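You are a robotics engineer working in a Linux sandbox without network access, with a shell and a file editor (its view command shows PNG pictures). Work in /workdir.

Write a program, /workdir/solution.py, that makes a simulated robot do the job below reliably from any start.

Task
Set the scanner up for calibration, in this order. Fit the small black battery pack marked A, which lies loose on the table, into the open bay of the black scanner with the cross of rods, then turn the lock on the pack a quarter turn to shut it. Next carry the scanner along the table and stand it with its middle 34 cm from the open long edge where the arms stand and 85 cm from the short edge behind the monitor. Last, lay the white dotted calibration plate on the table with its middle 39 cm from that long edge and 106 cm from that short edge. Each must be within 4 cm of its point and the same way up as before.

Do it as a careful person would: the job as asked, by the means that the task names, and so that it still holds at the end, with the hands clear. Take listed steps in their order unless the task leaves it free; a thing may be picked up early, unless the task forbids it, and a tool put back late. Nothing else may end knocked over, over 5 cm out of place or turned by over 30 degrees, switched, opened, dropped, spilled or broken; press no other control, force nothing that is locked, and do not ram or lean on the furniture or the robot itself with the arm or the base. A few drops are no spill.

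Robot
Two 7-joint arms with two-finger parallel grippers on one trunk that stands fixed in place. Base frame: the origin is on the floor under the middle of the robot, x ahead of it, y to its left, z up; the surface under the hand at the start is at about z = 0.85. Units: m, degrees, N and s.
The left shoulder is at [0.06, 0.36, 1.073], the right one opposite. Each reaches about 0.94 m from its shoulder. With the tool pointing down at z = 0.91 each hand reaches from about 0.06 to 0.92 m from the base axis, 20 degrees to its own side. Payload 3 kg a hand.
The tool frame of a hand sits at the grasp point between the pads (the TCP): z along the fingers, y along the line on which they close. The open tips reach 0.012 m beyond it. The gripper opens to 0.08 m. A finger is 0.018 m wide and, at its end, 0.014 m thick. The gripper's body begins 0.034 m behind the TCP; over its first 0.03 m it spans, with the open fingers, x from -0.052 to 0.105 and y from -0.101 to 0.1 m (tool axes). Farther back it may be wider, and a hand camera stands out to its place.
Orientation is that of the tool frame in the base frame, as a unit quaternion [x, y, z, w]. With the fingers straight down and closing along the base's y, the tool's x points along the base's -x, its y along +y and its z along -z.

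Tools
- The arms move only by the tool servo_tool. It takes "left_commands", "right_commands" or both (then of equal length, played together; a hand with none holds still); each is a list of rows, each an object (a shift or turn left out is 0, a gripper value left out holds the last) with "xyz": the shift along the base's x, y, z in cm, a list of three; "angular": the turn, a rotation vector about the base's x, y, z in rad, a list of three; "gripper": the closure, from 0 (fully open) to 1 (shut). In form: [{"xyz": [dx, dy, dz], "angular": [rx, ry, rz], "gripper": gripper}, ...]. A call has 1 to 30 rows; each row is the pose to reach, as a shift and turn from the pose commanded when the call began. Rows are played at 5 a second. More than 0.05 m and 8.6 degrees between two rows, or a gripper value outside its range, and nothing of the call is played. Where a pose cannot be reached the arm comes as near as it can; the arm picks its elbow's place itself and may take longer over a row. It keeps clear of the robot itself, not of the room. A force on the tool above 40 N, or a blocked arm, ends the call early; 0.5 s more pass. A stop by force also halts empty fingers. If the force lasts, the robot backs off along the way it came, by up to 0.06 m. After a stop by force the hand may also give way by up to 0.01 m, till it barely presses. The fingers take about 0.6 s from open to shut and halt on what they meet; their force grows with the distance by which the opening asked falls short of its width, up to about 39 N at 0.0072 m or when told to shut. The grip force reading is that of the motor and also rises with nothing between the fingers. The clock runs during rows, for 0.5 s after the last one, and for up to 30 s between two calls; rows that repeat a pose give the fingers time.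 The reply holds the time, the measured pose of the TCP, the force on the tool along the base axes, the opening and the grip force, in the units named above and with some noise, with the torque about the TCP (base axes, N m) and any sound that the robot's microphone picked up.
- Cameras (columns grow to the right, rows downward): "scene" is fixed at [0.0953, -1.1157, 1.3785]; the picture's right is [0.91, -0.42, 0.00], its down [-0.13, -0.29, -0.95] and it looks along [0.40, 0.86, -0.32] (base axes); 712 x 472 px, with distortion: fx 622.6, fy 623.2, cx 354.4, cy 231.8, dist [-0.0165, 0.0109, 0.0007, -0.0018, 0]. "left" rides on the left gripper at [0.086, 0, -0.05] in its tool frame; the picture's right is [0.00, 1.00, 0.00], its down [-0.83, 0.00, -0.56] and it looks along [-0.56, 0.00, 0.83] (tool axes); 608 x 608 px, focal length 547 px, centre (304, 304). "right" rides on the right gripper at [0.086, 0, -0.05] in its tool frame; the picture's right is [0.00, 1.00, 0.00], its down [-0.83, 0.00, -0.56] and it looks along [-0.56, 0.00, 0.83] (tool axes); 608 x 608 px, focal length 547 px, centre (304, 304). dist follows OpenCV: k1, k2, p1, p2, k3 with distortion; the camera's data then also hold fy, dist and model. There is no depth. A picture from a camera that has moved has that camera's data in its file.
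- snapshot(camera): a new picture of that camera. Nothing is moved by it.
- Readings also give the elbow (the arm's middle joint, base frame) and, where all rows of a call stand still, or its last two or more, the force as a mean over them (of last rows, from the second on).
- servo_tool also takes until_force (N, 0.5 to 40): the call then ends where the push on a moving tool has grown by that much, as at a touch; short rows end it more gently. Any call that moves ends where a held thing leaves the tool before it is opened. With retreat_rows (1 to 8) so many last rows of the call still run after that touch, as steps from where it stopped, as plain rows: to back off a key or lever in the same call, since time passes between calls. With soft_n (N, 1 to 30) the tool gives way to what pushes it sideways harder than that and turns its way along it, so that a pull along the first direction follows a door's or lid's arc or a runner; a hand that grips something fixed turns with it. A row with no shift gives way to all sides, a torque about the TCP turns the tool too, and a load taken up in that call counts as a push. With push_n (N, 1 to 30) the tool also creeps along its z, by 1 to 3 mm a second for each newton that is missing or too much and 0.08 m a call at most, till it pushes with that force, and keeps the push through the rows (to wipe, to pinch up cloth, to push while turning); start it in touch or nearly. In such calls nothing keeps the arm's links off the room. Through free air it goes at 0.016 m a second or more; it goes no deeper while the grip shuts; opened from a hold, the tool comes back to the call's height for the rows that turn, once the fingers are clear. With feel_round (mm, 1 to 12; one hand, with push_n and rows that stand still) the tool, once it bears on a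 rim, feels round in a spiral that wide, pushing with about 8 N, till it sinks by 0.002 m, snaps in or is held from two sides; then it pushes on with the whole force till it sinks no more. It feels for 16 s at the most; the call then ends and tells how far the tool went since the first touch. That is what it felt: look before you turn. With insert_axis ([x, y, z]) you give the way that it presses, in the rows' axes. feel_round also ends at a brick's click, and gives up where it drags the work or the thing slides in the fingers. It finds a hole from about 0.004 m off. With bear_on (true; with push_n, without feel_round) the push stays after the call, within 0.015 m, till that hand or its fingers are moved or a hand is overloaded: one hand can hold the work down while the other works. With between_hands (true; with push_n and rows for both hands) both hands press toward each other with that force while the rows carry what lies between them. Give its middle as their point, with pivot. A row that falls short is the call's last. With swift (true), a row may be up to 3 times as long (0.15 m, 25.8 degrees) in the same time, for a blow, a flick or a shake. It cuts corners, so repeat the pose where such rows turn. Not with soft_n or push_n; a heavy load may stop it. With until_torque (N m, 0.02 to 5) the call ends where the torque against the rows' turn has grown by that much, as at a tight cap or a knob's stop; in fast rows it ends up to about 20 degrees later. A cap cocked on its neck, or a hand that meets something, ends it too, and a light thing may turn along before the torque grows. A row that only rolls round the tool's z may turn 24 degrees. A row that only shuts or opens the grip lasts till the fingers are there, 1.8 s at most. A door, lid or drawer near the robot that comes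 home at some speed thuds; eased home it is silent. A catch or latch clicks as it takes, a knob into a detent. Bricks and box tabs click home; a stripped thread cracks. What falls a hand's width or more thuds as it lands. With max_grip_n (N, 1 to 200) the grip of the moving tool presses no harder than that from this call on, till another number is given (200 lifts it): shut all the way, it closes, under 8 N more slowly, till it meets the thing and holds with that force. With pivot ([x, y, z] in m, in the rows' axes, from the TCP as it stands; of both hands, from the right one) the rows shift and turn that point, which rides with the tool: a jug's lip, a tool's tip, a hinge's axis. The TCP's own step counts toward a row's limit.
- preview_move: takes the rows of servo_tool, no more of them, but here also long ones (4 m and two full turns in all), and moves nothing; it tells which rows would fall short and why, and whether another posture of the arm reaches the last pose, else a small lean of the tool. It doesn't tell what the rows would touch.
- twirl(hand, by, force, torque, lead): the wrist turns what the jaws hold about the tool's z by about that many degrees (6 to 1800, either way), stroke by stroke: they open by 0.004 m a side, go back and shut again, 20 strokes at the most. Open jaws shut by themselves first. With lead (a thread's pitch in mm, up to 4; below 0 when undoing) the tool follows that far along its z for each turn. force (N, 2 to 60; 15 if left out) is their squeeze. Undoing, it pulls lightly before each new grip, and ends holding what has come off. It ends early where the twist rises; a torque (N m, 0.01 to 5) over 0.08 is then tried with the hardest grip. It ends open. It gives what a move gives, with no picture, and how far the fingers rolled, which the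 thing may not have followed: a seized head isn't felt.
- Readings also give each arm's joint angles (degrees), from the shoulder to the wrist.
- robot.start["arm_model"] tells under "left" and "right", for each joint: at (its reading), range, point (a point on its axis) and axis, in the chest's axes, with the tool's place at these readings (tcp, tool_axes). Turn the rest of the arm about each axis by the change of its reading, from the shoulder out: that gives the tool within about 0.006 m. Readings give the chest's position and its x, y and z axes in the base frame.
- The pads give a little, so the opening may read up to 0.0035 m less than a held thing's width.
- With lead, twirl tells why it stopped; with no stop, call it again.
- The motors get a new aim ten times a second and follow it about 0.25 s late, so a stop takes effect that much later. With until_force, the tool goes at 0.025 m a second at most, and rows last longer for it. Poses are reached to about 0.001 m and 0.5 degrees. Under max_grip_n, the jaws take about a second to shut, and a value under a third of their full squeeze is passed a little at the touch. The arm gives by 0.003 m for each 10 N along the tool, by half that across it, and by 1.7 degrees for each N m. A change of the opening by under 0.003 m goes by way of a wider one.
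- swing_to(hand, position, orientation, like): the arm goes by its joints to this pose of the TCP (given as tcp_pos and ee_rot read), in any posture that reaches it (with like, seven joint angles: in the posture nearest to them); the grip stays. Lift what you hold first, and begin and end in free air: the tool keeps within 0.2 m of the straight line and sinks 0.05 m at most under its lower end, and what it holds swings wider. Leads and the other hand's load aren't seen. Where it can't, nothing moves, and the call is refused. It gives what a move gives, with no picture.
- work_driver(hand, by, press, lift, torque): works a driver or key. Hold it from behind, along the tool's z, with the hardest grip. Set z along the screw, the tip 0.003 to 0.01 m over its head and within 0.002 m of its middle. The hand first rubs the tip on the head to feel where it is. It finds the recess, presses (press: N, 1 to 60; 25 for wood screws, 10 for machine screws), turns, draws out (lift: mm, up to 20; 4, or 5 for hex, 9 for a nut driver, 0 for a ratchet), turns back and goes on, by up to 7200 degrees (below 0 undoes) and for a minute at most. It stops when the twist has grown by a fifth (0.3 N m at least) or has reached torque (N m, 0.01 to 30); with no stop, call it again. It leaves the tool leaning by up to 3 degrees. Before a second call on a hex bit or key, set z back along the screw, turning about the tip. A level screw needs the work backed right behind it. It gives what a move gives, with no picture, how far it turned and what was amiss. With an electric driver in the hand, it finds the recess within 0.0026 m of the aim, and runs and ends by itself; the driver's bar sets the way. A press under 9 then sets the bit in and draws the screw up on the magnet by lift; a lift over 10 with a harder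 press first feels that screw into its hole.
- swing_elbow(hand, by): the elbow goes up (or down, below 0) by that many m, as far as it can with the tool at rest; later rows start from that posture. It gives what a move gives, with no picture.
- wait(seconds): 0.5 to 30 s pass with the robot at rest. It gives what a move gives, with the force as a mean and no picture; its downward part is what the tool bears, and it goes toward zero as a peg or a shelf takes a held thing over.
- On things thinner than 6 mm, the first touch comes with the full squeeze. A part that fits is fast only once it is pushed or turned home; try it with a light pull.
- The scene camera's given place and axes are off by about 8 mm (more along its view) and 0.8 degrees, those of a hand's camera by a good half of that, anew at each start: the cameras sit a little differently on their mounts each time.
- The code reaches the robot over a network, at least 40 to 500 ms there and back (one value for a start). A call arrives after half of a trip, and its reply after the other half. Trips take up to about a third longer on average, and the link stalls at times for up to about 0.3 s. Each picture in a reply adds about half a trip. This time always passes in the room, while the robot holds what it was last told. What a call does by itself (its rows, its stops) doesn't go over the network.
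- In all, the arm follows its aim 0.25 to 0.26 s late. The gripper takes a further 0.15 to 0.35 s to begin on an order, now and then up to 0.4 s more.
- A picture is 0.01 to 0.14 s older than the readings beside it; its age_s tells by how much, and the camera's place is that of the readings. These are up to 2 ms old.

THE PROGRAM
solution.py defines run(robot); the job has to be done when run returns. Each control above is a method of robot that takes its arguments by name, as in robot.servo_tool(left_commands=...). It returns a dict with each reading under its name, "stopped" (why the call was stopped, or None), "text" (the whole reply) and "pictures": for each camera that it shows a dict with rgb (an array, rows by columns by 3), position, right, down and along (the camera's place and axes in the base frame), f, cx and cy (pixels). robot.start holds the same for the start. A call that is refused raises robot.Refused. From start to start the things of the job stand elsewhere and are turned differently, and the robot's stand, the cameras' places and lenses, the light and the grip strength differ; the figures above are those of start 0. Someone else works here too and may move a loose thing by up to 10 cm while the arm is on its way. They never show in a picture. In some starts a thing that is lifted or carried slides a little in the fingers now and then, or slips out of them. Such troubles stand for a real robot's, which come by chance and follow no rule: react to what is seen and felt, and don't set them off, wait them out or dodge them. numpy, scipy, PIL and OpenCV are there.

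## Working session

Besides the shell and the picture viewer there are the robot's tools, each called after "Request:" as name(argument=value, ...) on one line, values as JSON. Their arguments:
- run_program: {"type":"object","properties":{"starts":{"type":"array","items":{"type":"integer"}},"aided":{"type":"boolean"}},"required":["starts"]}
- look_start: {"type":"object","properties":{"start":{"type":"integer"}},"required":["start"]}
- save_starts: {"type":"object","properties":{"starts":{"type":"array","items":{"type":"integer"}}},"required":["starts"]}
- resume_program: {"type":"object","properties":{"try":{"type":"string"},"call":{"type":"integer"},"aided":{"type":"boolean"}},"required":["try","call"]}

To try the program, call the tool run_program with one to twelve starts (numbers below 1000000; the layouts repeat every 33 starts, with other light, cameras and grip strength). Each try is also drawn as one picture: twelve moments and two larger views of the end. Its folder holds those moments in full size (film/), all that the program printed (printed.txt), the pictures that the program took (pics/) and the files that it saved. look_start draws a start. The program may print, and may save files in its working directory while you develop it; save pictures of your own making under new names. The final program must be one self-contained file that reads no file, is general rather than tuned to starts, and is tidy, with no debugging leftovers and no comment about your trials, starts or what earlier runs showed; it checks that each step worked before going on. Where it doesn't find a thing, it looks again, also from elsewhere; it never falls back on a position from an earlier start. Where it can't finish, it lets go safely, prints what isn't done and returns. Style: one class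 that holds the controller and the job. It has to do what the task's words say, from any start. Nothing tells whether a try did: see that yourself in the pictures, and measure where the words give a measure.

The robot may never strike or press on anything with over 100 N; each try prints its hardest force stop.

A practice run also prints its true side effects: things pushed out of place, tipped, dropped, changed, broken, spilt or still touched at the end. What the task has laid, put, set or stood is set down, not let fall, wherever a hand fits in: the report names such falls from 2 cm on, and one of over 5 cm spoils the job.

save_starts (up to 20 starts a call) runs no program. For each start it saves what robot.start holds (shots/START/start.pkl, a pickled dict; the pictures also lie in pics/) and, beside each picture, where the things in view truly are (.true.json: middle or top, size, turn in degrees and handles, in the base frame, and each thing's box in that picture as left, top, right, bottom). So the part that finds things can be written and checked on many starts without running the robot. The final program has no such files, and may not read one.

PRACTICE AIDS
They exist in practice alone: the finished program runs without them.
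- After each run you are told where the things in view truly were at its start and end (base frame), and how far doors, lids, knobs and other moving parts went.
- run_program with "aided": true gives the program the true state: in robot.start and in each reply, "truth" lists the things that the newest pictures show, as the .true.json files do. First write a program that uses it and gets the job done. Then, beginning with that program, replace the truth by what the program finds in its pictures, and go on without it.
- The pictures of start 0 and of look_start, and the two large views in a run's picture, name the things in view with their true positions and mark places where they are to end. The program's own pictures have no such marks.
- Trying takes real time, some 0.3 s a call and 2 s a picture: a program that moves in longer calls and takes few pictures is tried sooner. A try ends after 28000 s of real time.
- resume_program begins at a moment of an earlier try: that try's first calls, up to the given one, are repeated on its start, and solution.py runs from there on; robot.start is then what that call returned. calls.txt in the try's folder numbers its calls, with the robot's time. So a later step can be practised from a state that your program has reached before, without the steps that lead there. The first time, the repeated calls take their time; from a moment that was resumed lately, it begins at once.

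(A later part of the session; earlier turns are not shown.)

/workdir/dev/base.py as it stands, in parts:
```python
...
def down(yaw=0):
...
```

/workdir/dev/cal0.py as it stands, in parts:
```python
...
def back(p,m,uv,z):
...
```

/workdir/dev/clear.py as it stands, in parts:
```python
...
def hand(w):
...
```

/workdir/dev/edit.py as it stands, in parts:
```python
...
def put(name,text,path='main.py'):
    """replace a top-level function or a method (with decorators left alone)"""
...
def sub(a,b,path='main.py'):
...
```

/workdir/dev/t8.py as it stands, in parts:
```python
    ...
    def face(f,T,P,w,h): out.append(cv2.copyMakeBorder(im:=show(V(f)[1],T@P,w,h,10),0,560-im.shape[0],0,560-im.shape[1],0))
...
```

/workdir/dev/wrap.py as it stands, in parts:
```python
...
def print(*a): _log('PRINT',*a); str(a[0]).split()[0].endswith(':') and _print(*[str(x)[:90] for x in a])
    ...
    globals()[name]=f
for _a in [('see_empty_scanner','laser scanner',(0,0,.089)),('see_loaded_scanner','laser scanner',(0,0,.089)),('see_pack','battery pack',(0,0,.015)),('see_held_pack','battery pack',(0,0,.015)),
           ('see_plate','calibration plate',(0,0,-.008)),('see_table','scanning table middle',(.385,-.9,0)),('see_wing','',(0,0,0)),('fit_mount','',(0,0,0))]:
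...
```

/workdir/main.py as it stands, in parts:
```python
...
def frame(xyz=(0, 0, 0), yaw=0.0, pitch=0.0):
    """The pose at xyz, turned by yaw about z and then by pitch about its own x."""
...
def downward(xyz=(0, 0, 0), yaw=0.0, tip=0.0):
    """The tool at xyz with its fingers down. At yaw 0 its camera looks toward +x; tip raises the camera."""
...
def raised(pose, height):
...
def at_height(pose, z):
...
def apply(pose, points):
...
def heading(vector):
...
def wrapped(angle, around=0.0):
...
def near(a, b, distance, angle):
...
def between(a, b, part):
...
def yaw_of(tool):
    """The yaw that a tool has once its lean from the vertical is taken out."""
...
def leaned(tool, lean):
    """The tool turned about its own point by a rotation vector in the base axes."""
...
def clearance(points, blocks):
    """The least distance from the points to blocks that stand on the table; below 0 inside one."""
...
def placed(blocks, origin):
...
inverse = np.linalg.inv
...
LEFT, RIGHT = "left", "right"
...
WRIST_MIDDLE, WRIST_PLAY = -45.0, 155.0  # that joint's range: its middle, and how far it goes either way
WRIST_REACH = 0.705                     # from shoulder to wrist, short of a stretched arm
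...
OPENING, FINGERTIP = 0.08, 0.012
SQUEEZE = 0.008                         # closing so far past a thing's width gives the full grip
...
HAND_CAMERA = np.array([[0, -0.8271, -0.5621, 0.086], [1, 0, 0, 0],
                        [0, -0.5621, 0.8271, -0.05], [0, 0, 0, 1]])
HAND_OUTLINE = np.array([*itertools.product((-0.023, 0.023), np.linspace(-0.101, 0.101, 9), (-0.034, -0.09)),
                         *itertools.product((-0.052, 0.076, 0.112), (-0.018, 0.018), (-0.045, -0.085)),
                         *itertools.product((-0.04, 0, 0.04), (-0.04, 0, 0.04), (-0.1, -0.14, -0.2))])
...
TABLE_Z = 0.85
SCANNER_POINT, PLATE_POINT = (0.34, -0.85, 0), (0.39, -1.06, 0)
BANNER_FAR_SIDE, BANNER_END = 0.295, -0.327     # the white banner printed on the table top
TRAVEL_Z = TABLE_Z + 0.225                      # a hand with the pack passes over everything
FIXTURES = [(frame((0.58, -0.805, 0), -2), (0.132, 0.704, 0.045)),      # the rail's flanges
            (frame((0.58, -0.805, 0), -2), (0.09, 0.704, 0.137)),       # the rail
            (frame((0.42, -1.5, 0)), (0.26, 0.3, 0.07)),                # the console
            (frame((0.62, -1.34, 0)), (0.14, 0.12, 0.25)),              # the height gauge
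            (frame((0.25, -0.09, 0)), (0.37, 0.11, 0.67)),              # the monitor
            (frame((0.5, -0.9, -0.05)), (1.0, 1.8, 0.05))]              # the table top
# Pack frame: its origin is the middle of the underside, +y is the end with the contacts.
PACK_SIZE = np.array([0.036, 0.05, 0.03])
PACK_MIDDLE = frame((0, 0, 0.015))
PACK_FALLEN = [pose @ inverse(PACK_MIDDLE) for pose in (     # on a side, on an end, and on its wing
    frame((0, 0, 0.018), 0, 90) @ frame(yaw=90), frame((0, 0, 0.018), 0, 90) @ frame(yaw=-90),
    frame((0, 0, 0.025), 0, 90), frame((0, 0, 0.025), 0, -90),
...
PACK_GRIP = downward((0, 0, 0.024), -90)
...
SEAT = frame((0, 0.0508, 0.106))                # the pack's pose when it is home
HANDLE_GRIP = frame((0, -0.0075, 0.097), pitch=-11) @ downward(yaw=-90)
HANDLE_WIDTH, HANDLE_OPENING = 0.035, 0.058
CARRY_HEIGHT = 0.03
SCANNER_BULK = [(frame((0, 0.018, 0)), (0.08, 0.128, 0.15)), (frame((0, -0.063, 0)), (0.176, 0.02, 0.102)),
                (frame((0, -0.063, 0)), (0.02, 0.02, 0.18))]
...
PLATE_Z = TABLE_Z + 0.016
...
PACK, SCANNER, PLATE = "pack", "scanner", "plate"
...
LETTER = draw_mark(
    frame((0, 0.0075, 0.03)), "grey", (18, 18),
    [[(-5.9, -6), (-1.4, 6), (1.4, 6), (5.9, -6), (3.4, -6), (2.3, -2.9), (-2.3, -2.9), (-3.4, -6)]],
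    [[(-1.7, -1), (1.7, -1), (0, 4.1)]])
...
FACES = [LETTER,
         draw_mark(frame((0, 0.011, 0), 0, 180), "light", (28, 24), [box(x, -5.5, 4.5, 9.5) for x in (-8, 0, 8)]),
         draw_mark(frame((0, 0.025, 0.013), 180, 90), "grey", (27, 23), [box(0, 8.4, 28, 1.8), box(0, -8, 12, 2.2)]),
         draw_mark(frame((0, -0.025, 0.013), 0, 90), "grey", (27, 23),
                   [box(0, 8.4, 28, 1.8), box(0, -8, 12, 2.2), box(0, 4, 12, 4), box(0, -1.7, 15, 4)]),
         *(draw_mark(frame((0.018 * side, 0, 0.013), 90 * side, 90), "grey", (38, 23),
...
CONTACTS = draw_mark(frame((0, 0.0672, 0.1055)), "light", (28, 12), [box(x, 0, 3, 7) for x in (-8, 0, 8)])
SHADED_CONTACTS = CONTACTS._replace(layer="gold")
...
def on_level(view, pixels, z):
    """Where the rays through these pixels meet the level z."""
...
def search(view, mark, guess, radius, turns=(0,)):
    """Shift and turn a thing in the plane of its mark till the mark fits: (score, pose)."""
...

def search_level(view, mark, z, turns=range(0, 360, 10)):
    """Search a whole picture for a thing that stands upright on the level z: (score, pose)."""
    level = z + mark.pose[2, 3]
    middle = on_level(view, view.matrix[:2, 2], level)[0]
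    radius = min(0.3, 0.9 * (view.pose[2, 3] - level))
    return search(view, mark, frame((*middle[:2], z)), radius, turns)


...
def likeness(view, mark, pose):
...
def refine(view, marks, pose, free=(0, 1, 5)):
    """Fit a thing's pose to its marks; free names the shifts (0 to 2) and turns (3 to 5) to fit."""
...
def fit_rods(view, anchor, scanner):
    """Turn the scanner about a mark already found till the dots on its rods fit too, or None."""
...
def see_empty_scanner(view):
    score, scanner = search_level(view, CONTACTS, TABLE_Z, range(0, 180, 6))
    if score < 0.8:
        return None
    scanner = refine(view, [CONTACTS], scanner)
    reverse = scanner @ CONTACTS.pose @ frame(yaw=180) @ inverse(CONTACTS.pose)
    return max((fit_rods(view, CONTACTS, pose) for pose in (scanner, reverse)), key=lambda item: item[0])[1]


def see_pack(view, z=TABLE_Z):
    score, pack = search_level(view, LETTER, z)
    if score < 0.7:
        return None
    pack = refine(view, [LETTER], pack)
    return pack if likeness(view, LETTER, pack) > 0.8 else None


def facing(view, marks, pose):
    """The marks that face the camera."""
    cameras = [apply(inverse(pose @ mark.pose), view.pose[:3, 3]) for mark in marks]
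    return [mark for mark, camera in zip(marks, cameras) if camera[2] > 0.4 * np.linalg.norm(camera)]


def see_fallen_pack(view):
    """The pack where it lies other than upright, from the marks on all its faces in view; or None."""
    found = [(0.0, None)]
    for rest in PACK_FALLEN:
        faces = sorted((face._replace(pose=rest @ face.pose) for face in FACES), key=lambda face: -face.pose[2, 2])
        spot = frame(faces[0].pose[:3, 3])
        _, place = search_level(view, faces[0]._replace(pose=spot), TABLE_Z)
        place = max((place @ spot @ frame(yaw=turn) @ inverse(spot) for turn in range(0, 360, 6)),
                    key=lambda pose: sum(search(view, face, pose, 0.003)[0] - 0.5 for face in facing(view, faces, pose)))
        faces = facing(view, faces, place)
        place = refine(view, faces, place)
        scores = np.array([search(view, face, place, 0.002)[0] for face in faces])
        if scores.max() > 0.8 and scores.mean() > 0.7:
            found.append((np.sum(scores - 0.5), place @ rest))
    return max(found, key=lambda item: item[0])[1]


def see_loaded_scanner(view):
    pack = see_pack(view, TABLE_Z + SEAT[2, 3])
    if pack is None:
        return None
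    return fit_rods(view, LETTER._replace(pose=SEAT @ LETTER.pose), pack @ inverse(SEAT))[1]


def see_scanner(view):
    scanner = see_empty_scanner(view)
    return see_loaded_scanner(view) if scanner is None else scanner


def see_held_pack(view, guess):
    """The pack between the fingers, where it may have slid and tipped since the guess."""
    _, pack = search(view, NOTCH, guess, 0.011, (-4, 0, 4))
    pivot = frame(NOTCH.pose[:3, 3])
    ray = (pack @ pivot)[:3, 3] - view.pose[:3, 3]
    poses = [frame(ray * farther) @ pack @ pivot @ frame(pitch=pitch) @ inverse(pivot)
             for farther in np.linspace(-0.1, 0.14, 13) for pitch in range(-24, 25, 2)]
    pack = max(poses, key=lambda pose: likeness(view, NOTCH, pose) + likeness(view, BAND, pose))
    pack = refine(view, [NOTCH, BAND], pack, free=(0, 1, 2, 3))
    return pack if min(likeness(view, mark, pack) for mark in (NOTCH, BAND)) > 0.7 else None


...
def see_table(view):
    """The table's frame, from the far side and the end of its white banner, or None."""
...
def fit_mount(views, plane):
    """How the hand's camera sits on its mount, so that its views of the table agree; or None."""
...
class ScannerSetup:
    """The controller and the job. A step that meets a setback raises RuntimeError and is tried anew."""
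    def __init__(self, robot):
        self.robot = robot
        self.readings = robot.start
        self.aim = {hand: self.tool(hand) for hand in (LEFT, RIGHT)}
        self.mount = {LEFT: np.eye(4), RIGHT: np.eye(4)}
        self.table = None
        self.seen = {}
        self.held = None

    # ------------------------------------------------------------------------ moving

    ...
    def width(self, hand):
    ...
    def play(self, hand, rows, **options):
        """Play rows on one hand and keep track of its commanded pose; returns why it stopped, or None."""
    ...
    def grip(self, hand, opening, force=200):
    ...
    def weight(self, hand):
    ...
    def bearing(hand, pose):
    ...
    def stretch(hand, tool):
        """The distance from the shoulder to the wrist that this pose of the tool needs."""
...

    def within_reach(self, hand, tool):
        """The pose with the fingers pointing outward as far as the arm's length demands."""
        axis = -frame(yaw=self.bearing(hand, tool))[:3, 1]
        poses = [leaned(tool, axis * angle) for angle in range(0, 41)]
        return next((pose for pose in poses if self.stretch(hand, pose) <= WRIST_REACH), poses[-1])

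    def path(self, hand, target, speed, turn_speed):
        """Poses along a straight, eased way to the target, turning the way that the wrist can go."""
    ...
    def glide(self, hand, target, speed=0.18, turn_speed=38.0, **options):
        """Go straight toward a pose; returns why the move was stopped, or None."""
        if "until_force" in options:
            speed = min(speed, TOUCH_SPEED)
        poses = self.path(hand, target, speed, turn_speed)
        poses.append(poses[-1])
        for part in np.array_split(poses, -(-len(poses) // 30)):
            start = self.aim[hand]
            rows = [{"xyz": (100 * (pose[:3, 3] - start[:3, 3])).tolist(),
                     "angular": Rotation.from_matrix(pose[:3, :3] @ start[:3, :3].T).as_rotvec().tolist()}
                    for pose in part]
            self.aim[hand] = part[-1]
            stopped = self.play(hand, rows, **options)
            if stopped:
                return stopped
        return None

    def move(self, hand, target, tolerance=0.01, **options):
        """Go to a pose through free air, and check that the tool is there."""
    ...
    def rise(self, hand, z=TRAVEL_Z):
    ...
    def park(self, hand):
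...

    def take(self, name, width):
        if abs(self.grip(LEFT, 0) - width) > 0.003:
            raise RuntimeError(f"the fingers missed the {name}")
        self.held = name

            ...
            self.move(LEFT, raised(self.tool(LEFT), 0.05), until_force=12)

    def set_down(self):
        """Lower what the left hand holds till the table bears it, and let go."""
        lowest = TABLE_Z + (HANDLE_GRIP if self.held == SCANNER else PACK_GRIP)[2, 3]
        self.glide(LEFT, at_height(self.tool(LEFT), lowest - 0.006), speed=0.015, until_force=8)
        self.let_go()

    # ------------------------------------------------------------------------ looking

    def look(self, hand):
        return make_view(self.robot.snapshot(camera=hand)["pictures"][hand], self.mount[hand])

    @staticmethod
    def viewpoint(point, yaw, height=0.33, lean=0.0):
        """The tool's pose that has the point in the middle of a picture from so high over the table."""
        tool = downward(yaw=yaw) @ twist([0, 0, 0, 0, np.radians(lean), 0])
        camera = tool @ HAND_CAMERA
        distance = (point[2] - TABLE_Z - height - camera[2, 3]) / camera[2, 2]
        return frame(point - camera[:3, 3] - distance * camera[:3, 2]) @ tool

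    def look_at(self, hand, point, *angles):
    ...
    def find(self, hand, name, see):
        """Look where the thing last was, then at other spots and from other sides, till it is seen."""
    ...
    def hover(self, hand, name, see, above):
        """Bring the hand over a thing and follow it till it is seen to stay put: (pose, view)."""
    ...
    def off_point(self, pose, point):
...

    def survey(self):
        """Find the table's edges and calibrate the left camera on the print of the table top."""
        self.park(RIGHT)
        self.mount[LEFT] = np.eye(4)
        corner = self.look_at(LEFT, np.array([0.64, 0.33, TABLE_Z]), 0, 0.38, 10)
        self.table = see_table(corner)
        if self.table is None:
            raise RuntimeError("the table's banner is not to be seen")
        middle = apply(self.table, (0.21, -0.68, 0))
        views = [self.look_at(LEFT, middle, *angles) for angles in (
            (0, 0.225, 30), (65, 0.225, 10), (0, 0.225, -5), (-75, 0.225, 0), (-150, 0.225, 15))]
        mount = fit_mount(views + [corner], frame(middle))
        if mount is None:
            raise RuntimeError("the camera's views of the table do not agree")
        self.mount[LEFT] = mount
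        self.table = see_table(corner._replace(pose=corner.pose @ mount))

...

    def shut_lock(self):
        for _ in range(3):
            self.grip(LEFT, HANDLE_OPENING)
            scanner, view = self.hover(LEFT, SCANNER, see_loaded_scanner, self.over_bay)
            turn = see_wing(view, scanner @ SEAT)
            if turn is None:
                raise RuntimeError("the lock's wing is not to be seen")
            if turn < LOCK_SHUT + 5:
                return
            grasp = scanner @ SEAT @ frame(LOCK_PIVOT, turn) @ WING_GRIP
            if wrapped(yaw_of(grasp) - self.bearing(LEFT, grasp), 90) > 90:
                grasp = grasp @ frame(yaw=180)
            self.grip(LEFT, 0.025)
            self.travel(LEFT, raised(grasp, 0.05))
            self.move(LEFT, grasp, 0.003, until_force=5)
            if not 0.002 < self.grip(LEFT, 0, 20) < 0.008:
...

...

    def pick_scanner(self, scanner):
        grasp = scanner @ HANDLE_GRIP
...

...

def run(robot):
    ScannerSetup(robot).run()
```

```bash
cd /workdir && python - <<'EOF'
import sys; sys.path.insert(0,'dev')
from edit import *
sub("BANNER_FAR_SIDE, BANNER_END =","FREE_SPOT = (0.2, -0.8, 0)                      # where there is room to take the pack anew\nBANNER_FAR_SIDE, BANNER_END =")
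sub("PACK_SIZE = np.array([0.036, 0.05, 0.03])","PACK_WIDTH, PACK_HEIGHT = 0.036, 0.03")
sub('''PACK_FALLEN = [pose @ inverse(PACK_MIDDLE) for pose in (     # on a side, on an end, and on its wing
    frame((0, 0, 0.018), 0, 90)''','''PACK_RESTS = [pose @ inverse(PACK_MIDDLE) for pose in (     # upright, on a side, on an end, on its wing
    PACK_MIDDLE, frame((0, 0, 0.018), 0, 90)''')
sub("CARRY_HEIGHT = 0.03","CARRY_HEIGHT = 0.025")
s=open('main.py').read()
a=s.index('def see_pack('); b=s.index('def see_scanner(')
s=s[:a]+'''def see_loaded_scanner(view):
    letter = LETTER._replace(pose=SEAT @ LETTER.pose)
    score, scanner = search_level(view, letter)
    if score < 0.7:
        return None
    scanner = refine(view, [letter], scanner)
    return fit_rods(view, letter, scanner)[1] if likeness(view, letter, scanner) > 0.8 else None


'''+s[b:]
open('main.py','w').write(s)
put('search_level','''def search_level(view, mark, turns=range(0, 360, 10)):
    """Search a whole picture for a level mark on a thing that stands on the table: (score, pose)."""
    level = TABLE_Z + mark.pose[2, 3]
    middle = on_level(view, view.matrix[:2, 2], level)[0]
    radius = min(0.3, 0.9 * (view.pose[2, 3] - level))
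    return search(view, mark, frame((*(middle - mark.pose[:3, 3])[:2], TABLE_Z)), radius, turns)
''')
sub("search_level(view, CONTACTS, TABLE_Z, range(0, 180, 6))","search_level(view, CONTACTS, range(0, 180, 6))")
sub('''def see_held_pack(view, guess):''','''def facing(view, marks, pose):
    """The marks that face the camera."""
    cameras = [apply(inverse(pose @ mark.pose), view.pose[:3, 3]) for mark in marks]
    return [mark for mark, camera in zip(marks, cameras) if camera[2] > 0.4 * np.linalg.norm(camera)]


def fit_resting_pack(view, rest):
    """The pack, if it rests on the table in this way, by all its faces in view: (evidence, pose or None)."""
    top, *sides = sorted((face._replace(pose=rest @ face.pose) for face in FACES), key=lambda face: -face.pose[2, 2])
    spot = frame(top.pose[:3, 3])

    def scores(pose):
        return np.array([search(view, face, pose, 0.0025)[0] for face in [top] + facing(view, sides, pose)])

    _, place = search_level(view, top._replace(pose=spot))
    place = max((place @ spot @ frame(yaw=turn) @ inverse(spot) for turn in range(0, 360, 6)),
                key=lambda pose: np.sum(scores(pose) - 0.5))
    place = refine(view, [top], place)
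    found = scores(place)
    return (np.sum(found - 0.5), place @ rest) if found[0] > 0.78 and found.mean() > 0.68 else (0, None)


def see_upright_pack(view):
    return fit_resting_pack(view, PACK_RESTS[0])[1]


def see_loose_pack(view):
    pack = see_upright_pack(view)
    if pack is None:
        _, pack = max((fit_resting_pack(view, rest) for rest in PACK_RESTS[1:]), key=lambda item: item[0])
    return pack


def see_held_pack(view, guess):''')
put('viewpoint','''    def viewpoint(point, yaw, height=0.33, tip=0.0):
        """The tool's pose that has the point in the middle of a picture from so high over the table."""
        tool = downward(yaw=yaw, tip=tip)
        camera = tool @ HAND_CAMERA
        distance = (point[2] - TABLE_Z - height - camera[2, 3]) / camera[2, 2]
        return frame(point - camera[:3, 3] - distance * camera[:3, 2]) @ tool
''')
sub("        self.held = None\n\n    # ---","        self.held, self.held_width = None, 0.0\n\n    # ---")
sub('''            if stopped:
                return stopped
        return None''','''            if self.slipped():
                return f"the {self.held} slipped out of the fingers"
            if stopped:
                return stopped
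        return None''')
put('travel','''    def room(self, poses):
        """How far the hand stays from the scanner and the fixtures in these poses."""
        blocks = placed(FIXTURES, self.table) + placed(SCANNER_BULK, self.seen[SCANNER])
        return clearance(np.vstack([apply(pose, HAND_OUTLINE) for pose in poses]), blocks)

    def travel(self, hand, target, tolerance=0.01):
        """Go to a pose in the air by way of a height that clears the things; feel the way into a tight place."""
        low = target[2, 3] < TRAVEL_Z - 0.01
        if not near(at_height(self.tool(hand), 0), at_height(target, 0), 0.015, 20):
            self.rise(hand)
            if low:
                self.move(hand, self.within_reach(hand, at_height(target, TRAVEL_Z)), 0.03)
        target = self.within_reach(hand, target)
        guard = {"until_force": 6} if low and self.room([target]) < 0.03 else {}
        self.move(hand, target, tolerance, **guard)
''')
s=open('main.py').read()
a=s.index('    def take(self'); b=s.index('    # ------------------------------------------------------------------------ looking')
s=s[:a]+'''    def take(self, name, width, slack=0.003):
        self.held_width = self.grip(LEFT, width - SQUEEZE)
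        if not width - 0.003 < self.held_width < width + slack:
            raise RuntimeError(f"the fingers missed the {name}")
        self.held = name

    def slipped(self):
        return self.held is not None and self.width(LEFT) < min(self.held_width - SQUEEZE / 2, 0.032)

    def let_go(self, opening=HANDLE_OPENING):
        """Open the left hand, note where what it held is left, and draw back."""
        if self.held is not None:
            self.seen[self.held] = self.tool(LEFT) @ inverse(HANDLE_GRIP if self.held == SCANNER else PACK_GRIP)
        self.held = None
        self.grip(LEFT, max(opening, self.width(LEFT)))
        if self.tool(LEFT)[2, 3] < TRAVEL_Z - 0.065:
            self.move(LEFT, raised(self.tool(LEFT), 0.05), until_force=12)

    def set_down(self, lowest, opening=HANDLE_OPENING):
        """Lower what the left hand holds till the table bears it, and let go."""
        self.glide(LEFT, at_height(self.tool(LEFT), TABLE_Z + lowest), speed=0.015, until_force=8)
        self.let_go(opening)

'''+s[b:]
a=s.index('    def survey(self'); b=s.index('    def shut_lock(self')
s=s[:a]+'''    def find_banner(self):
        """A view that shows the banner's corner, with the table's frame as it appears there."""
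        for x, y in ((0.64, 0.33), (0.56, 0.4), (0.72, 0.4), (0.72, 0.22), (0.56, 0.22)):
            view = self.look_at(LEFT, (x, y, TABLE_Z), 0, 0.38, 10)
            table = see_table(view)
            if table is not None:
                return view, table
        raise RuntimeError("the table's banner is not to be seen")

    def survey(self):
        """Find the table's edges and calibrate the left camera on the print of the table top."""
        self.park(RIGHT)
        corner, table = self.find_banner()
        for along in (-0.68, -0.8):
            middle = apply(table, (0.21, along, 0))
            views = [self.look_at(LEFT, middle, *angles) for angles in (
                (0, 0.225, 30), (65, 0.225, 10), (0, 0.225, -5), (-75, 0.225, 0), (-150, 0.225, 15))]
            mount = fit_mount(views + [corner], frame(middle))
            if mount is not None:
                finer = see_table(corner._replace(pose=corner.pose @ mount))
                self.mount[LEFT], self.table = mount, table if finer is None else finer
                return
        raise RuntimeError("the camera's views of the table do not agree")

    # ------------------------------------------------------------------------ the pack

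    @staticmethod
    def over_bay(scanner):
        return at_height(scanner @ SEAT @ PACK_GRIP, TRAVEL_Z)

    def can_take(self, grasp):
        wrist = wrapped(yaw_of(grasp) - self.bearing(LEFT, grasp) - WRIST_MIDDLE)
        return abs(wrist) < WRIST_PLAY and self.stretch(LEFT, grasp) < WRIST_REACH and self.room([grasp]) > 0.006

    def ready(self, pack):
        """Whether the pack lies so that it can be taken the way the bay needs it."""
        return pack[2, 2] > 0.9 and self.can_take(pack @ PACK_GRIP)

    def over_pack(self, pack):
        if not self.ready(pack):
            raise RuntimeError("the pack has come to lie awkwardly")
        return raised(pack @ PACK_GRIP, 0.05)

    def lay_pack_aside(self, wrist, tip):
        spot = frame(apply(self.table, FREE_SPOT))
        self.travel(LEFT, downward(spot[:3, 3] + (0, 0, 0.055), self.bearing(LEFT, spot) + wrist, tip))
        self.set_down(0.016, OPENING)

    def rearrange_pack(self, pack):
        """Roll a fallen pack toward upright; first bring one that is hemmed in to where there is room."""
        middle = (pack @ PACK_MIDDLE)[:3, 3]
        middle[2] = max(middle[2] + 0.003, TABLE_Z + 0.022)
        upright = pack[2, 2] > 0.9
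        wanted = yaw_of(pack @ PACK_GRIP) if upright else heading(-pack[:3, 2])
        plans = [] if upright else [(downward(middle, wanted, -22), -90, 54)]
        plans += [(downward(middle, wanted + turn + skew, tip), WRIST_MIDDLE + turn / 2, tip)
                  for skew, tip, turn in itertools.product((0, 20, -20), (0, -22, 35), (0, 180, 90, -90))]
        plan = next((plan for plan in plans if self.can_take(plan[0])), None)
        if plan is None:
            return self.make_way(pack)
        grasp, *release = plan
        self.grip(LEFT, OPENING)
        self.travel(LEFT, raised(grasp, 0.05))
        self.move(LEFT, grasp, 0.003, until_force=6)
        self.take(PACK, PACK_HEIGHT, 0.04)
        self.move(LEFT, raised(grasp, 0.04), until_force=10)
        self.lay_pack_aside(*release)

    def pick_pack(self):
        for _ in range(6):
            pack = self.find(LEFT, PACK, see_loose_pack)
            if self.ready(pack):
                break
            self.rearrange_pack(pack)
        self.grip(LEFT, 0.07)
        pack, _ = self.hover(LEFT, PACK, see_upright_pack, self.over_pack)
        self.move(LEFT, raised(pack @ PACK_GRIP, 0.035), 0.003)
        self.move(LEFT, pack @ PACK_GRIP, 0.003, until_force=6)
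        self.take(PACK, PACK_WIDTH)

    def insert_pack(self):
        """Line the pack up with the bay's contacts by sight, then push it home by feel."""
        scanner, view = self.hover(LEFT, SCANNER, see_empty_scanner, self.over_bay)
        for height in (0.03, 0.016):
            pack = see_held_pack(view, self.tool(LEFT) @ inverse(PACK_GRIP))
            if pack is None:
                self.lay_pack_aside(WRIST_MIDDLE, 0)
                raise RuntimeError("the pack sat askew in the fingers")
            hold = inverse(pack) @ self.tool(LEFT)
            self.move(LEFT, raised(scanner @ SEAT @ hold, height), 0.003, until_force=5)
            view = self.look(LEFT)
            score, found = search(view, SHADED_CONTACTS, scanner, 0.005)
            if score < 0.7:
                raise RuntimeError("the bay is no longer under the pack")
            scanner = refine(view, [SHADED_CONTACTS], found, free=(0, 1))
        home = scanner @ SEAT @ hold
        if not self.glide(LEFT, raised(home, -0.006), speed=0.008, until_force=5) or self.slipped():
            raise RuntimeError("the pack was not felt to meet the bay")
        self.play(LEFT, [{}] * 8, push_n=8)
        if not near(self.tool(LEFT), home, 0.006, 5):
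            self.play(LEFT, [{}] * 10, push_n=10, feel_round=3)
        seated = near(self.tool(LEFT), home, 0.005, 5)
        self.let_go()
        if not seated:
            raise RuntimeError("the pack was not felt to go home")

    def press_pack(self, scanner):
        """Press a pack that lies in the bay with the fingertips, and feel that it is home."""
        touch = scanner @ SEAT @ LETTER.pose @ downward((0, 0, FINGERTIP), -90)
        self.grip(LEFT, 0)
        if not self.glide(LEFT, raised(touch, -0.006), until_force=5):
            raise RuntimeError("the fingers found no pack in the bay")
        self.play(LEFT, [{}] * 8, push_n=10)
        seated = near(self.tool(LEFT), touch, 0.004, 5)
        self.rise(LEFT)
        if not seated:
            self.grip(LEFT, HANDLE_OPENING)
            self.move(LEFT, raised(scanner @ SEAT @ PACK_GRIP, 0.006), until_force=6)
            self.take(PACK, PACK_WIDTH)
            raise RuntimeError("the pack lay on the bay's rim")

    def fit_pack(self):
        """Leaves the pack home in the bay, as both felt and seen."""
        if self.held is None:
            scanner, view = self.hover(LEFT, SCANNER, see_scanner, self.over_bay)
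            if see_loaded_scanner(view) is not None:
                return self.press_pack(scanner)
            self.pick_pack()
        self.insert_pack()
        _, view = self.hover(LEFT, SCANNER, see_scanner, self.over_bay)
        if see_loaded_scanner(view) is None:
            raise RuntimeError("the pack did not stay in the bay")

'''+s[b:]
a=s.index('    def pick_scanner(self'); b=s.index('def run(robot)')
s=s[:a]+'''    def carry(self, scanner, stops):
        """Lift the scanner by its handle, take it low and slowly through these poses, and stand it down."""
        grasp = scanner @ HANDLE_GRIP
        self.grip(LEFT, HANDLE_OPENING)
        self.move(LEFT, self.within_reach(LEFT, raised(grasp, 0.11)))
        self.move(LEFT, raised(grasp, 0.06), 0.003, until_force=5)
        self.move(LEFT, grasp, 0.003, until_force=5)
        self.take(SCANNER, HANDLE_WIDTH)
        self.move(LEFT, raised(grasp, CARRY_HEIGHT), speed=0.04)
        for pose in stops:
            if self.weight(LEFT) < 6:
                raise RuntimeError("the scanner does not hang free")
            self.move(LEFT, raised(pose @ HANDLE_GRIP, CARRY_HEIGHT), turn_speed=14, until_force=6)
        self.set_down(HANDLE_GRIP[2, 3] - 0.006)

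    def make_way(self, pack):
        """Stand the scanner a little farther from a pack that lies too close to it for the hand."""
        scanner, _ = self.hover(LEFT, SCANNER, see_empty_scanner, self.over_bay)
        corners = [(x, y, 0.05) for x in (-0.1, 0, 0.1) for y in (-0.08, 0, 0.12)]
        places = [frame(0.09 * frame(yaw=yaw)[:3, 0]) @ scanner for yaw in range(0, 360, 15)]
        places = [place for place in places if self.stretch(LEFT, place @ HANDLE_GRIP) < WRIST_REACH
                  and clearance(apply(place, corners), placed(FIXTURES, self.table)) > 0.01]
        if not places or not near(scanner, pack, 0.2, 360):
            raise RuntimeError("the hand has no room to take the pack")
        middle = (pack @ PACK_MIDDLE)[:3, 3]
        self.carry(scanner, [max(places, key=lambda place: clearance([middle], placed(SCANNER_BULK, place)))])

    def place_scanner(self, tolerance=0.025):
        """Bring the scanner to its point clear of the rail, with its bay to the shoulder to gain reach."""
        goal = frame(apply(self.table, SCANNER_POINT))
        goal = goal @ frame(yaw=self.bearing(LEFT, goal) + 90)
        while self.stretch(LEFT, raised(goal @ HANDLE_GRIP, 0.05)) > WRIST_REACH + 0.005:
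            goal = goal @ frame((0, 0.001, 0))
        for _ in range(3):
            scanner, _ = self.hover(LEFT, SCANNER, see_loaded_scanner, self.over_bay)
            if self.off_point(scanner, SCANNER_POINT) < tolerance:
                return self.park(LEFT)
            aside = frame(self.table[:3, 0] * (self.table[:3, 0] @ (goal - scanner)[:3, 3])) @ scanner
            self.carry(scanner, [aside, goal])
        raise RuntimeError("the scanner does not stay at its point")

    # ------------------------------------------------------------------------ the plate

    def plan_slide(self, plate):
        """Where the fingertips press on the plate and where they take it, with room for the hand."""
        middle = plate[:3, 3]
        way = np.append((apply(self.table, PLATE_POINT) - middle)[:2], 0)
        contact = middle + 0.025 * way / np.linalg.norm(way) + (0, 0, FINGERTIP)
        plans = []
        for share, lean, yaw in itertools.product((1, 0.6, 0.3), (0, 20), range(-90, 181, 15)):
            tool = self.within_reach(RIGHT, downward(contact, yaw), lean)
            poses = [frame(way * part) @ tool for part in np.linspace(0, share, 16)]
            merit = min(self.room(poses), 0.025) + 0.015 * share - 2e-4 * lean - 1e-5 * abs(yaw)
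            plans.append((merit, poses[0], poses[-1]))
        return max(plans, key=lambda plan: plan[0])[1:]

    def over_plate(self, plate):
        return self.viewpoint(plate[:3, 3], yaw_of(self.plan_slide(plate)[0]), 0.26)

    def lay_plate(self):
        """The plate is wider than the fingers open, so they press on its face and slide it."""
        for _ in range(6):
            if self.off_point(self.find(RIGHT, PLATE, see_plate), PLATE_POINT) < 0.018:
                return self.park(RIGHT)
            self.grip(RIGHT, 0)
            plate, _ = self.hover(RIGHT, PLATE, see_plate, self.over_plate)
            begin, end = self.plan_slide(plate)
            self.travel(RIGHT, raised(begin, 0.03))
            if not self.glide(RIGHT, raised(begin, -0.007), speed=0.02, until_force=4):
                raise RuntimeError("the fingers found no plate")
            self.play(RIGHT, [{}] * 5, push_n=12)
            if not near(self.tool(RIGHT), begin, 0.008, 5):
                raise RuntimeError("the hand met something before the plate")
            self.glide(RIGHT, at_height(end, self.tool(RIGHT)[2, 3]), speed=0.04, push_n=12)
            self.seen[PLATE] = frame((self.tool(RIGHT) - begin)[:3, 3]) @ plate
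            self.move(RIGHT, raised(self.tool(RIGHT), 0.03), speed=0.05)
        raise RuntimeError("the plate does not come to its point")

    # ------------------------------------------------------------------------ the whole job

    def inspect(self):
        """See that the lock and the scanner are still as they were left."""
        self.shut_lock()
        self.place_scanner(tolerance=0.034)

    def recover(self):
        """After a setback, keep a pack that is still held; otherwise free the hand."""
        self.readings = self.robot.wait(seconds=0.5)
        if self.held is None or self.slipped():
            self.let_go()
        elif self.held == SCANNER:
            self.set_down(HANDLE_GRIP[2, 3] - 0.006)

    def withdraw(self):
        self.recover()
        if self.held == PACK:
            self.lay_pack_aside(WRIST_MIDDLE, 0)
        self.park(LEFT)
        self.park(RIGHT)

    def attempt(self, step):
        for retry in range(8):
            try:
                if retry:
                    self.recover()
                step()
                return True
            except (RuntimeError, self.robot.Refused) as setback:
                print(f"{step.__name__}: {setback}")
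        return False

    def run(self):
        steps = [(self.survey, "find the table's edges"), (self.fit_pack, "fit the battery pack"),
                 (self.shut_lock, "shut the lock"), (self.place_scanner, "stand the scanner at its point"),
                 (self.lay_plate, "lay the plate at its point"), (self.inspect, "check the scanner at the end")]
        while steps and self.attempt(steps[0][0]):
            steps.pop(0)
        if steps:
            self.attempt(self.withdraw)
            print("Not done:", "; ".join(task for _, task in steps))
        else:
            print("Done: the pack is locked in, and the scanner and the plate are at their points.")


'''+s[b:]
open('main.py','w').write(s)
put('within_reach','''    def within_reach(self, hand, tool, least=0):
        """The pose with the fingers pointing outward by the least angle, or as far as the arm's length demands."""
        axis = -frame(yaw=self.bearing(hand, tool))[:3, 1]
        for angle in range(least, 41):
            pose = leaned(tool, axis * angle)
            if self.stretch(hand, pose) <= WRIST_REACH:
                break
        return pose
''')
sub("('see_pack','battery pack',(0,0,.015))","('see_loose_pack','battery pack',(0,0,.015)),('see_upright_pack','battery pack',(0,0,.015))",'dev/wrap.py')
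EOF
cat > dev/t10.py <<'EOF'
import sys,glob,json,time; sys.path[:0]=['.','dev']
from main import *
np.set_printoptions(precision=3,suppress=True)
class R: start={f'{h}_{k}':v for h in('left','right') for k,v in(('tcp_pos',[0,0,0]),('ee_rot',[0,1,0,0]))}
def truth(s):
    T={}
    for f in glob.glob(f'shots/{s}/**/*.true.json',recursive=True):
        d=json.load(open(f)); d=d if isinstance(d,list) else d.get('things',d.get('objects'))
        for t in d: T[t['name']]=t
    return T
def job(s):
    T=truth(s); j=ScannerSetup(R); t=T['scanning table middle']['top']; j.table=frame((t[0]-.385,t[1]+.9,.85)); return j,T
if __name__=='__main__':
  for s in range(33):
    j,T=job(s); g=frame(apply(j.table,SCANNER_POINT)); j.seen[SCANNER]=g@frame(yaw=j.bearing(LEFT,g)+90)
    p=frame((*T['calibration plate']['centre'][:2],PLATE_Z)); o=''; t0=time.time()
    rel=lambda n:np.round(np.array(T[n]['centre'])-j.table[:3,3],3)[:2] if n in T else None
    while j.off_point(p,PLATE_POINT)>.018:
        b,e=j.plan_slide(p); p=frame((e-b)[:3,3])@p
        o+=f" [yaw {yaw_of(b):.0f} lean {np.degrees(np.arccos(-b[2,2])):.0f} d {np.linalg.norm((e-b)[:3,3]):.2f} room {j.room([between(b,e,t) for t in np.linspace(0,1,30)])*1000:.0f} st {max(j.stretch(RIGHT,b),j.stretch(RIGHT,e)):.3f}]"
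    print(s,rel('calibration plate'),rel('pressed steel rail'),o)
EOF
python dev/t10.py
```

```text
0 [ 0.248 -1.176] None  [yaw -30 lean 0 d 0.18 room 29 st 0.666]
1 [ 0.193 -1.231] None  [yaw -15 lean 0 d 0.26 room 23 st 0.608]
2 [ 0.45  -1.159] None  [yaw -0 lean 0 d 0.07 room 26 st 0.631] [yaw -30 lean 0 d 0.05 room 32 st 0.602]
3 [ 0.268 -1.079] None  [yaw 60 lean 20 d 0.12 room 28 st 0.604]
4 [ 0.179 -1.174] None  [yaw -30 lean 0 d 0.24 room 25 st 0.610]
5 [ 0.456 -1.225] None  [yaw -0 lean 0 d 0.11 room 31 st 0.691] [yaw -30 lean 0 d 0.07 room 33 st 0.650]
6 [ 0.273 -1.169] None  [yaw -30 lean 0 d 0.16 room 25 st 0.657]
7 [ 0.287 -1.067] None  [yaw 60 lean 20 d 0.10 room 28 st 0.597]
8 [ 0.382 -1.203] None  [yaw 135 lean 0 d 0.14 room 28 st 0.592]
9 [ 0.21  -1.272] None  [yaw -30 lean 0 d 0.28 room 29 st 0.712]
10 [ 0.309 -1.241] None  [yaw -15 lean 0 d 0.20 room 26 st 0.650]
11 [ 0.245 -1.062] None  [yaw 60 lean 20 d 0.15 room 28 st 0.547]
12 [ 0.208 -1.154] None  [yaw -30 lean 0 d 0.20 room 27 st 0.660]
13 [ 0.152 -1.262] None  [yaw -30 lean 0 d 0.31 room 29 st 0.665]
14 [ 0.299 -1.167] None  [yaw -30 lean 0 d 0.14 room 27 st 0.663]
15 [ 0.375 -1.257] None  [yaw 135 lean 0 d 0.20 room 26 st 0.642]
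16 [ 0.311 -1.249] None  [yaw 135 lean 0 d 0.20 room 27 st 0.649]
17 [ 0.273 -1.169] None  [yaw -15 lean 0 d 0.16 room 26 st 0.652]
18 [ 0.419 -1.247] None  [yaw -30 lean 0 d 0.19 room 24 st 0.662]
19 [ 0.382 -1.155] None  [yaw -30 lean 0 d 0.10 room 27 st 0.691]
20 [ 0.253 -1.063] None  [yaw 60 lean 20 d 0.14 room 28 st 0.547]
21 [ 0.428 -1.187] None  [yaw -30 lean 0 d 0.13 room 21 st 0.663]
22 [ 0.299 -1.056] None  [yaw 60 lean 20 d 0.09 room 27 st 0.593]
23 [ 0.485 -1.179] None  [yaw 45 lean 20 d 0.09 room 23 st 0.650] [yaw -30 lean 0 d 0.06 room 29 st 0.655]
24 [ 0.16  -1.172] None  [yaw -30 lean 0 d 0.26 room 25 st 0.668]
25 [ 0.478 -1.079] None  [yaw -30 lean 20 d 0.09 room 20 st 0.634]
26 [ 0.332 -1.214] None  [yaw -15 lean 0 d 0.16 room 25 st 0.648]
27 [ 0.502 -1.165] None  [yaw 45 lean 20 d 0.15 room 9 st 0.662]
28 [ 0.226 -1.115] None  [yaw 60 lean 20 d 0.17 room 28 st 0.604]
29 [ 0.228 -1.185] None  [yaw -30 lean 0 d 0.20 room 31 st 0.715]
30 [ 0.278 -1.181] None  [yaw -15 lean 0 d 0.16 room 25 st 0.656]
31 [ 0.315 -1.103] None  [yaw -30 lean 0 d 0.09 room 25 st 0.610]
32 [ 0.286 -1.093] [ 0.58  -0.805]  [yaw 60 lean 20 d 0.11 room 28 st 0.555]
```

```bash
cd /workdir && python - <<'EOF'
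import sys; sys.path.insert(0,'dev')
from edit import *
sub('''            merit = min(self.room(poses), 0.025) + 0.015 * share - 2e-4 * lean - 1e-5 * abs(yaw)
            plans.append((merit, poses[0], poses[-1]))
        return max(plans, key=lambda plan: plan[0])[1:]''','''            tightness = np.hypot(*(max(0.025 - self.room(half), 0) for half in (poses[:8], poses[8:])))
            plans.append((tightness - 0.015 * share + 2e-4 * lean + 1e-5 * abs(yaw), poses[0], poses[-1]))
        return min(plans, key=lambda plan: plan[0])[1:]''')
EOF
python dev/t10.py | grep "^\(2\|5\|23\|25\|27\) "; cat main.py dev/wrap.py > solution.py
```

```text
2 [ 0.45  -1.159] None  [yaw -0 lean 0 d 0.07 room 26 st 0.631] [yaw -30 lean 0 d 0.05 room 32 st 0.602]
5 [ 0.456 -1.225] None  [yaw -0 lean 0 d 0.11 room 31 st 0.691] [yaw -30 lean 0 d 0.07 room 33 st 0.650]
23 [ 0.485 -1.179] None  [yaw 45 lean 20 d 0.09 room 23 st 0.650] [yaw -30 lean 0 d 0.06 room 29 st 0.655]
25 [ 0.478 -1.079] None  [yaw -30 lean 20 d 0.09 room 20 st 0.634]
27 [ 0.502 -1.165] None  [yaw 45 lean 20 d 0.15 room 9 st 0.662]
```

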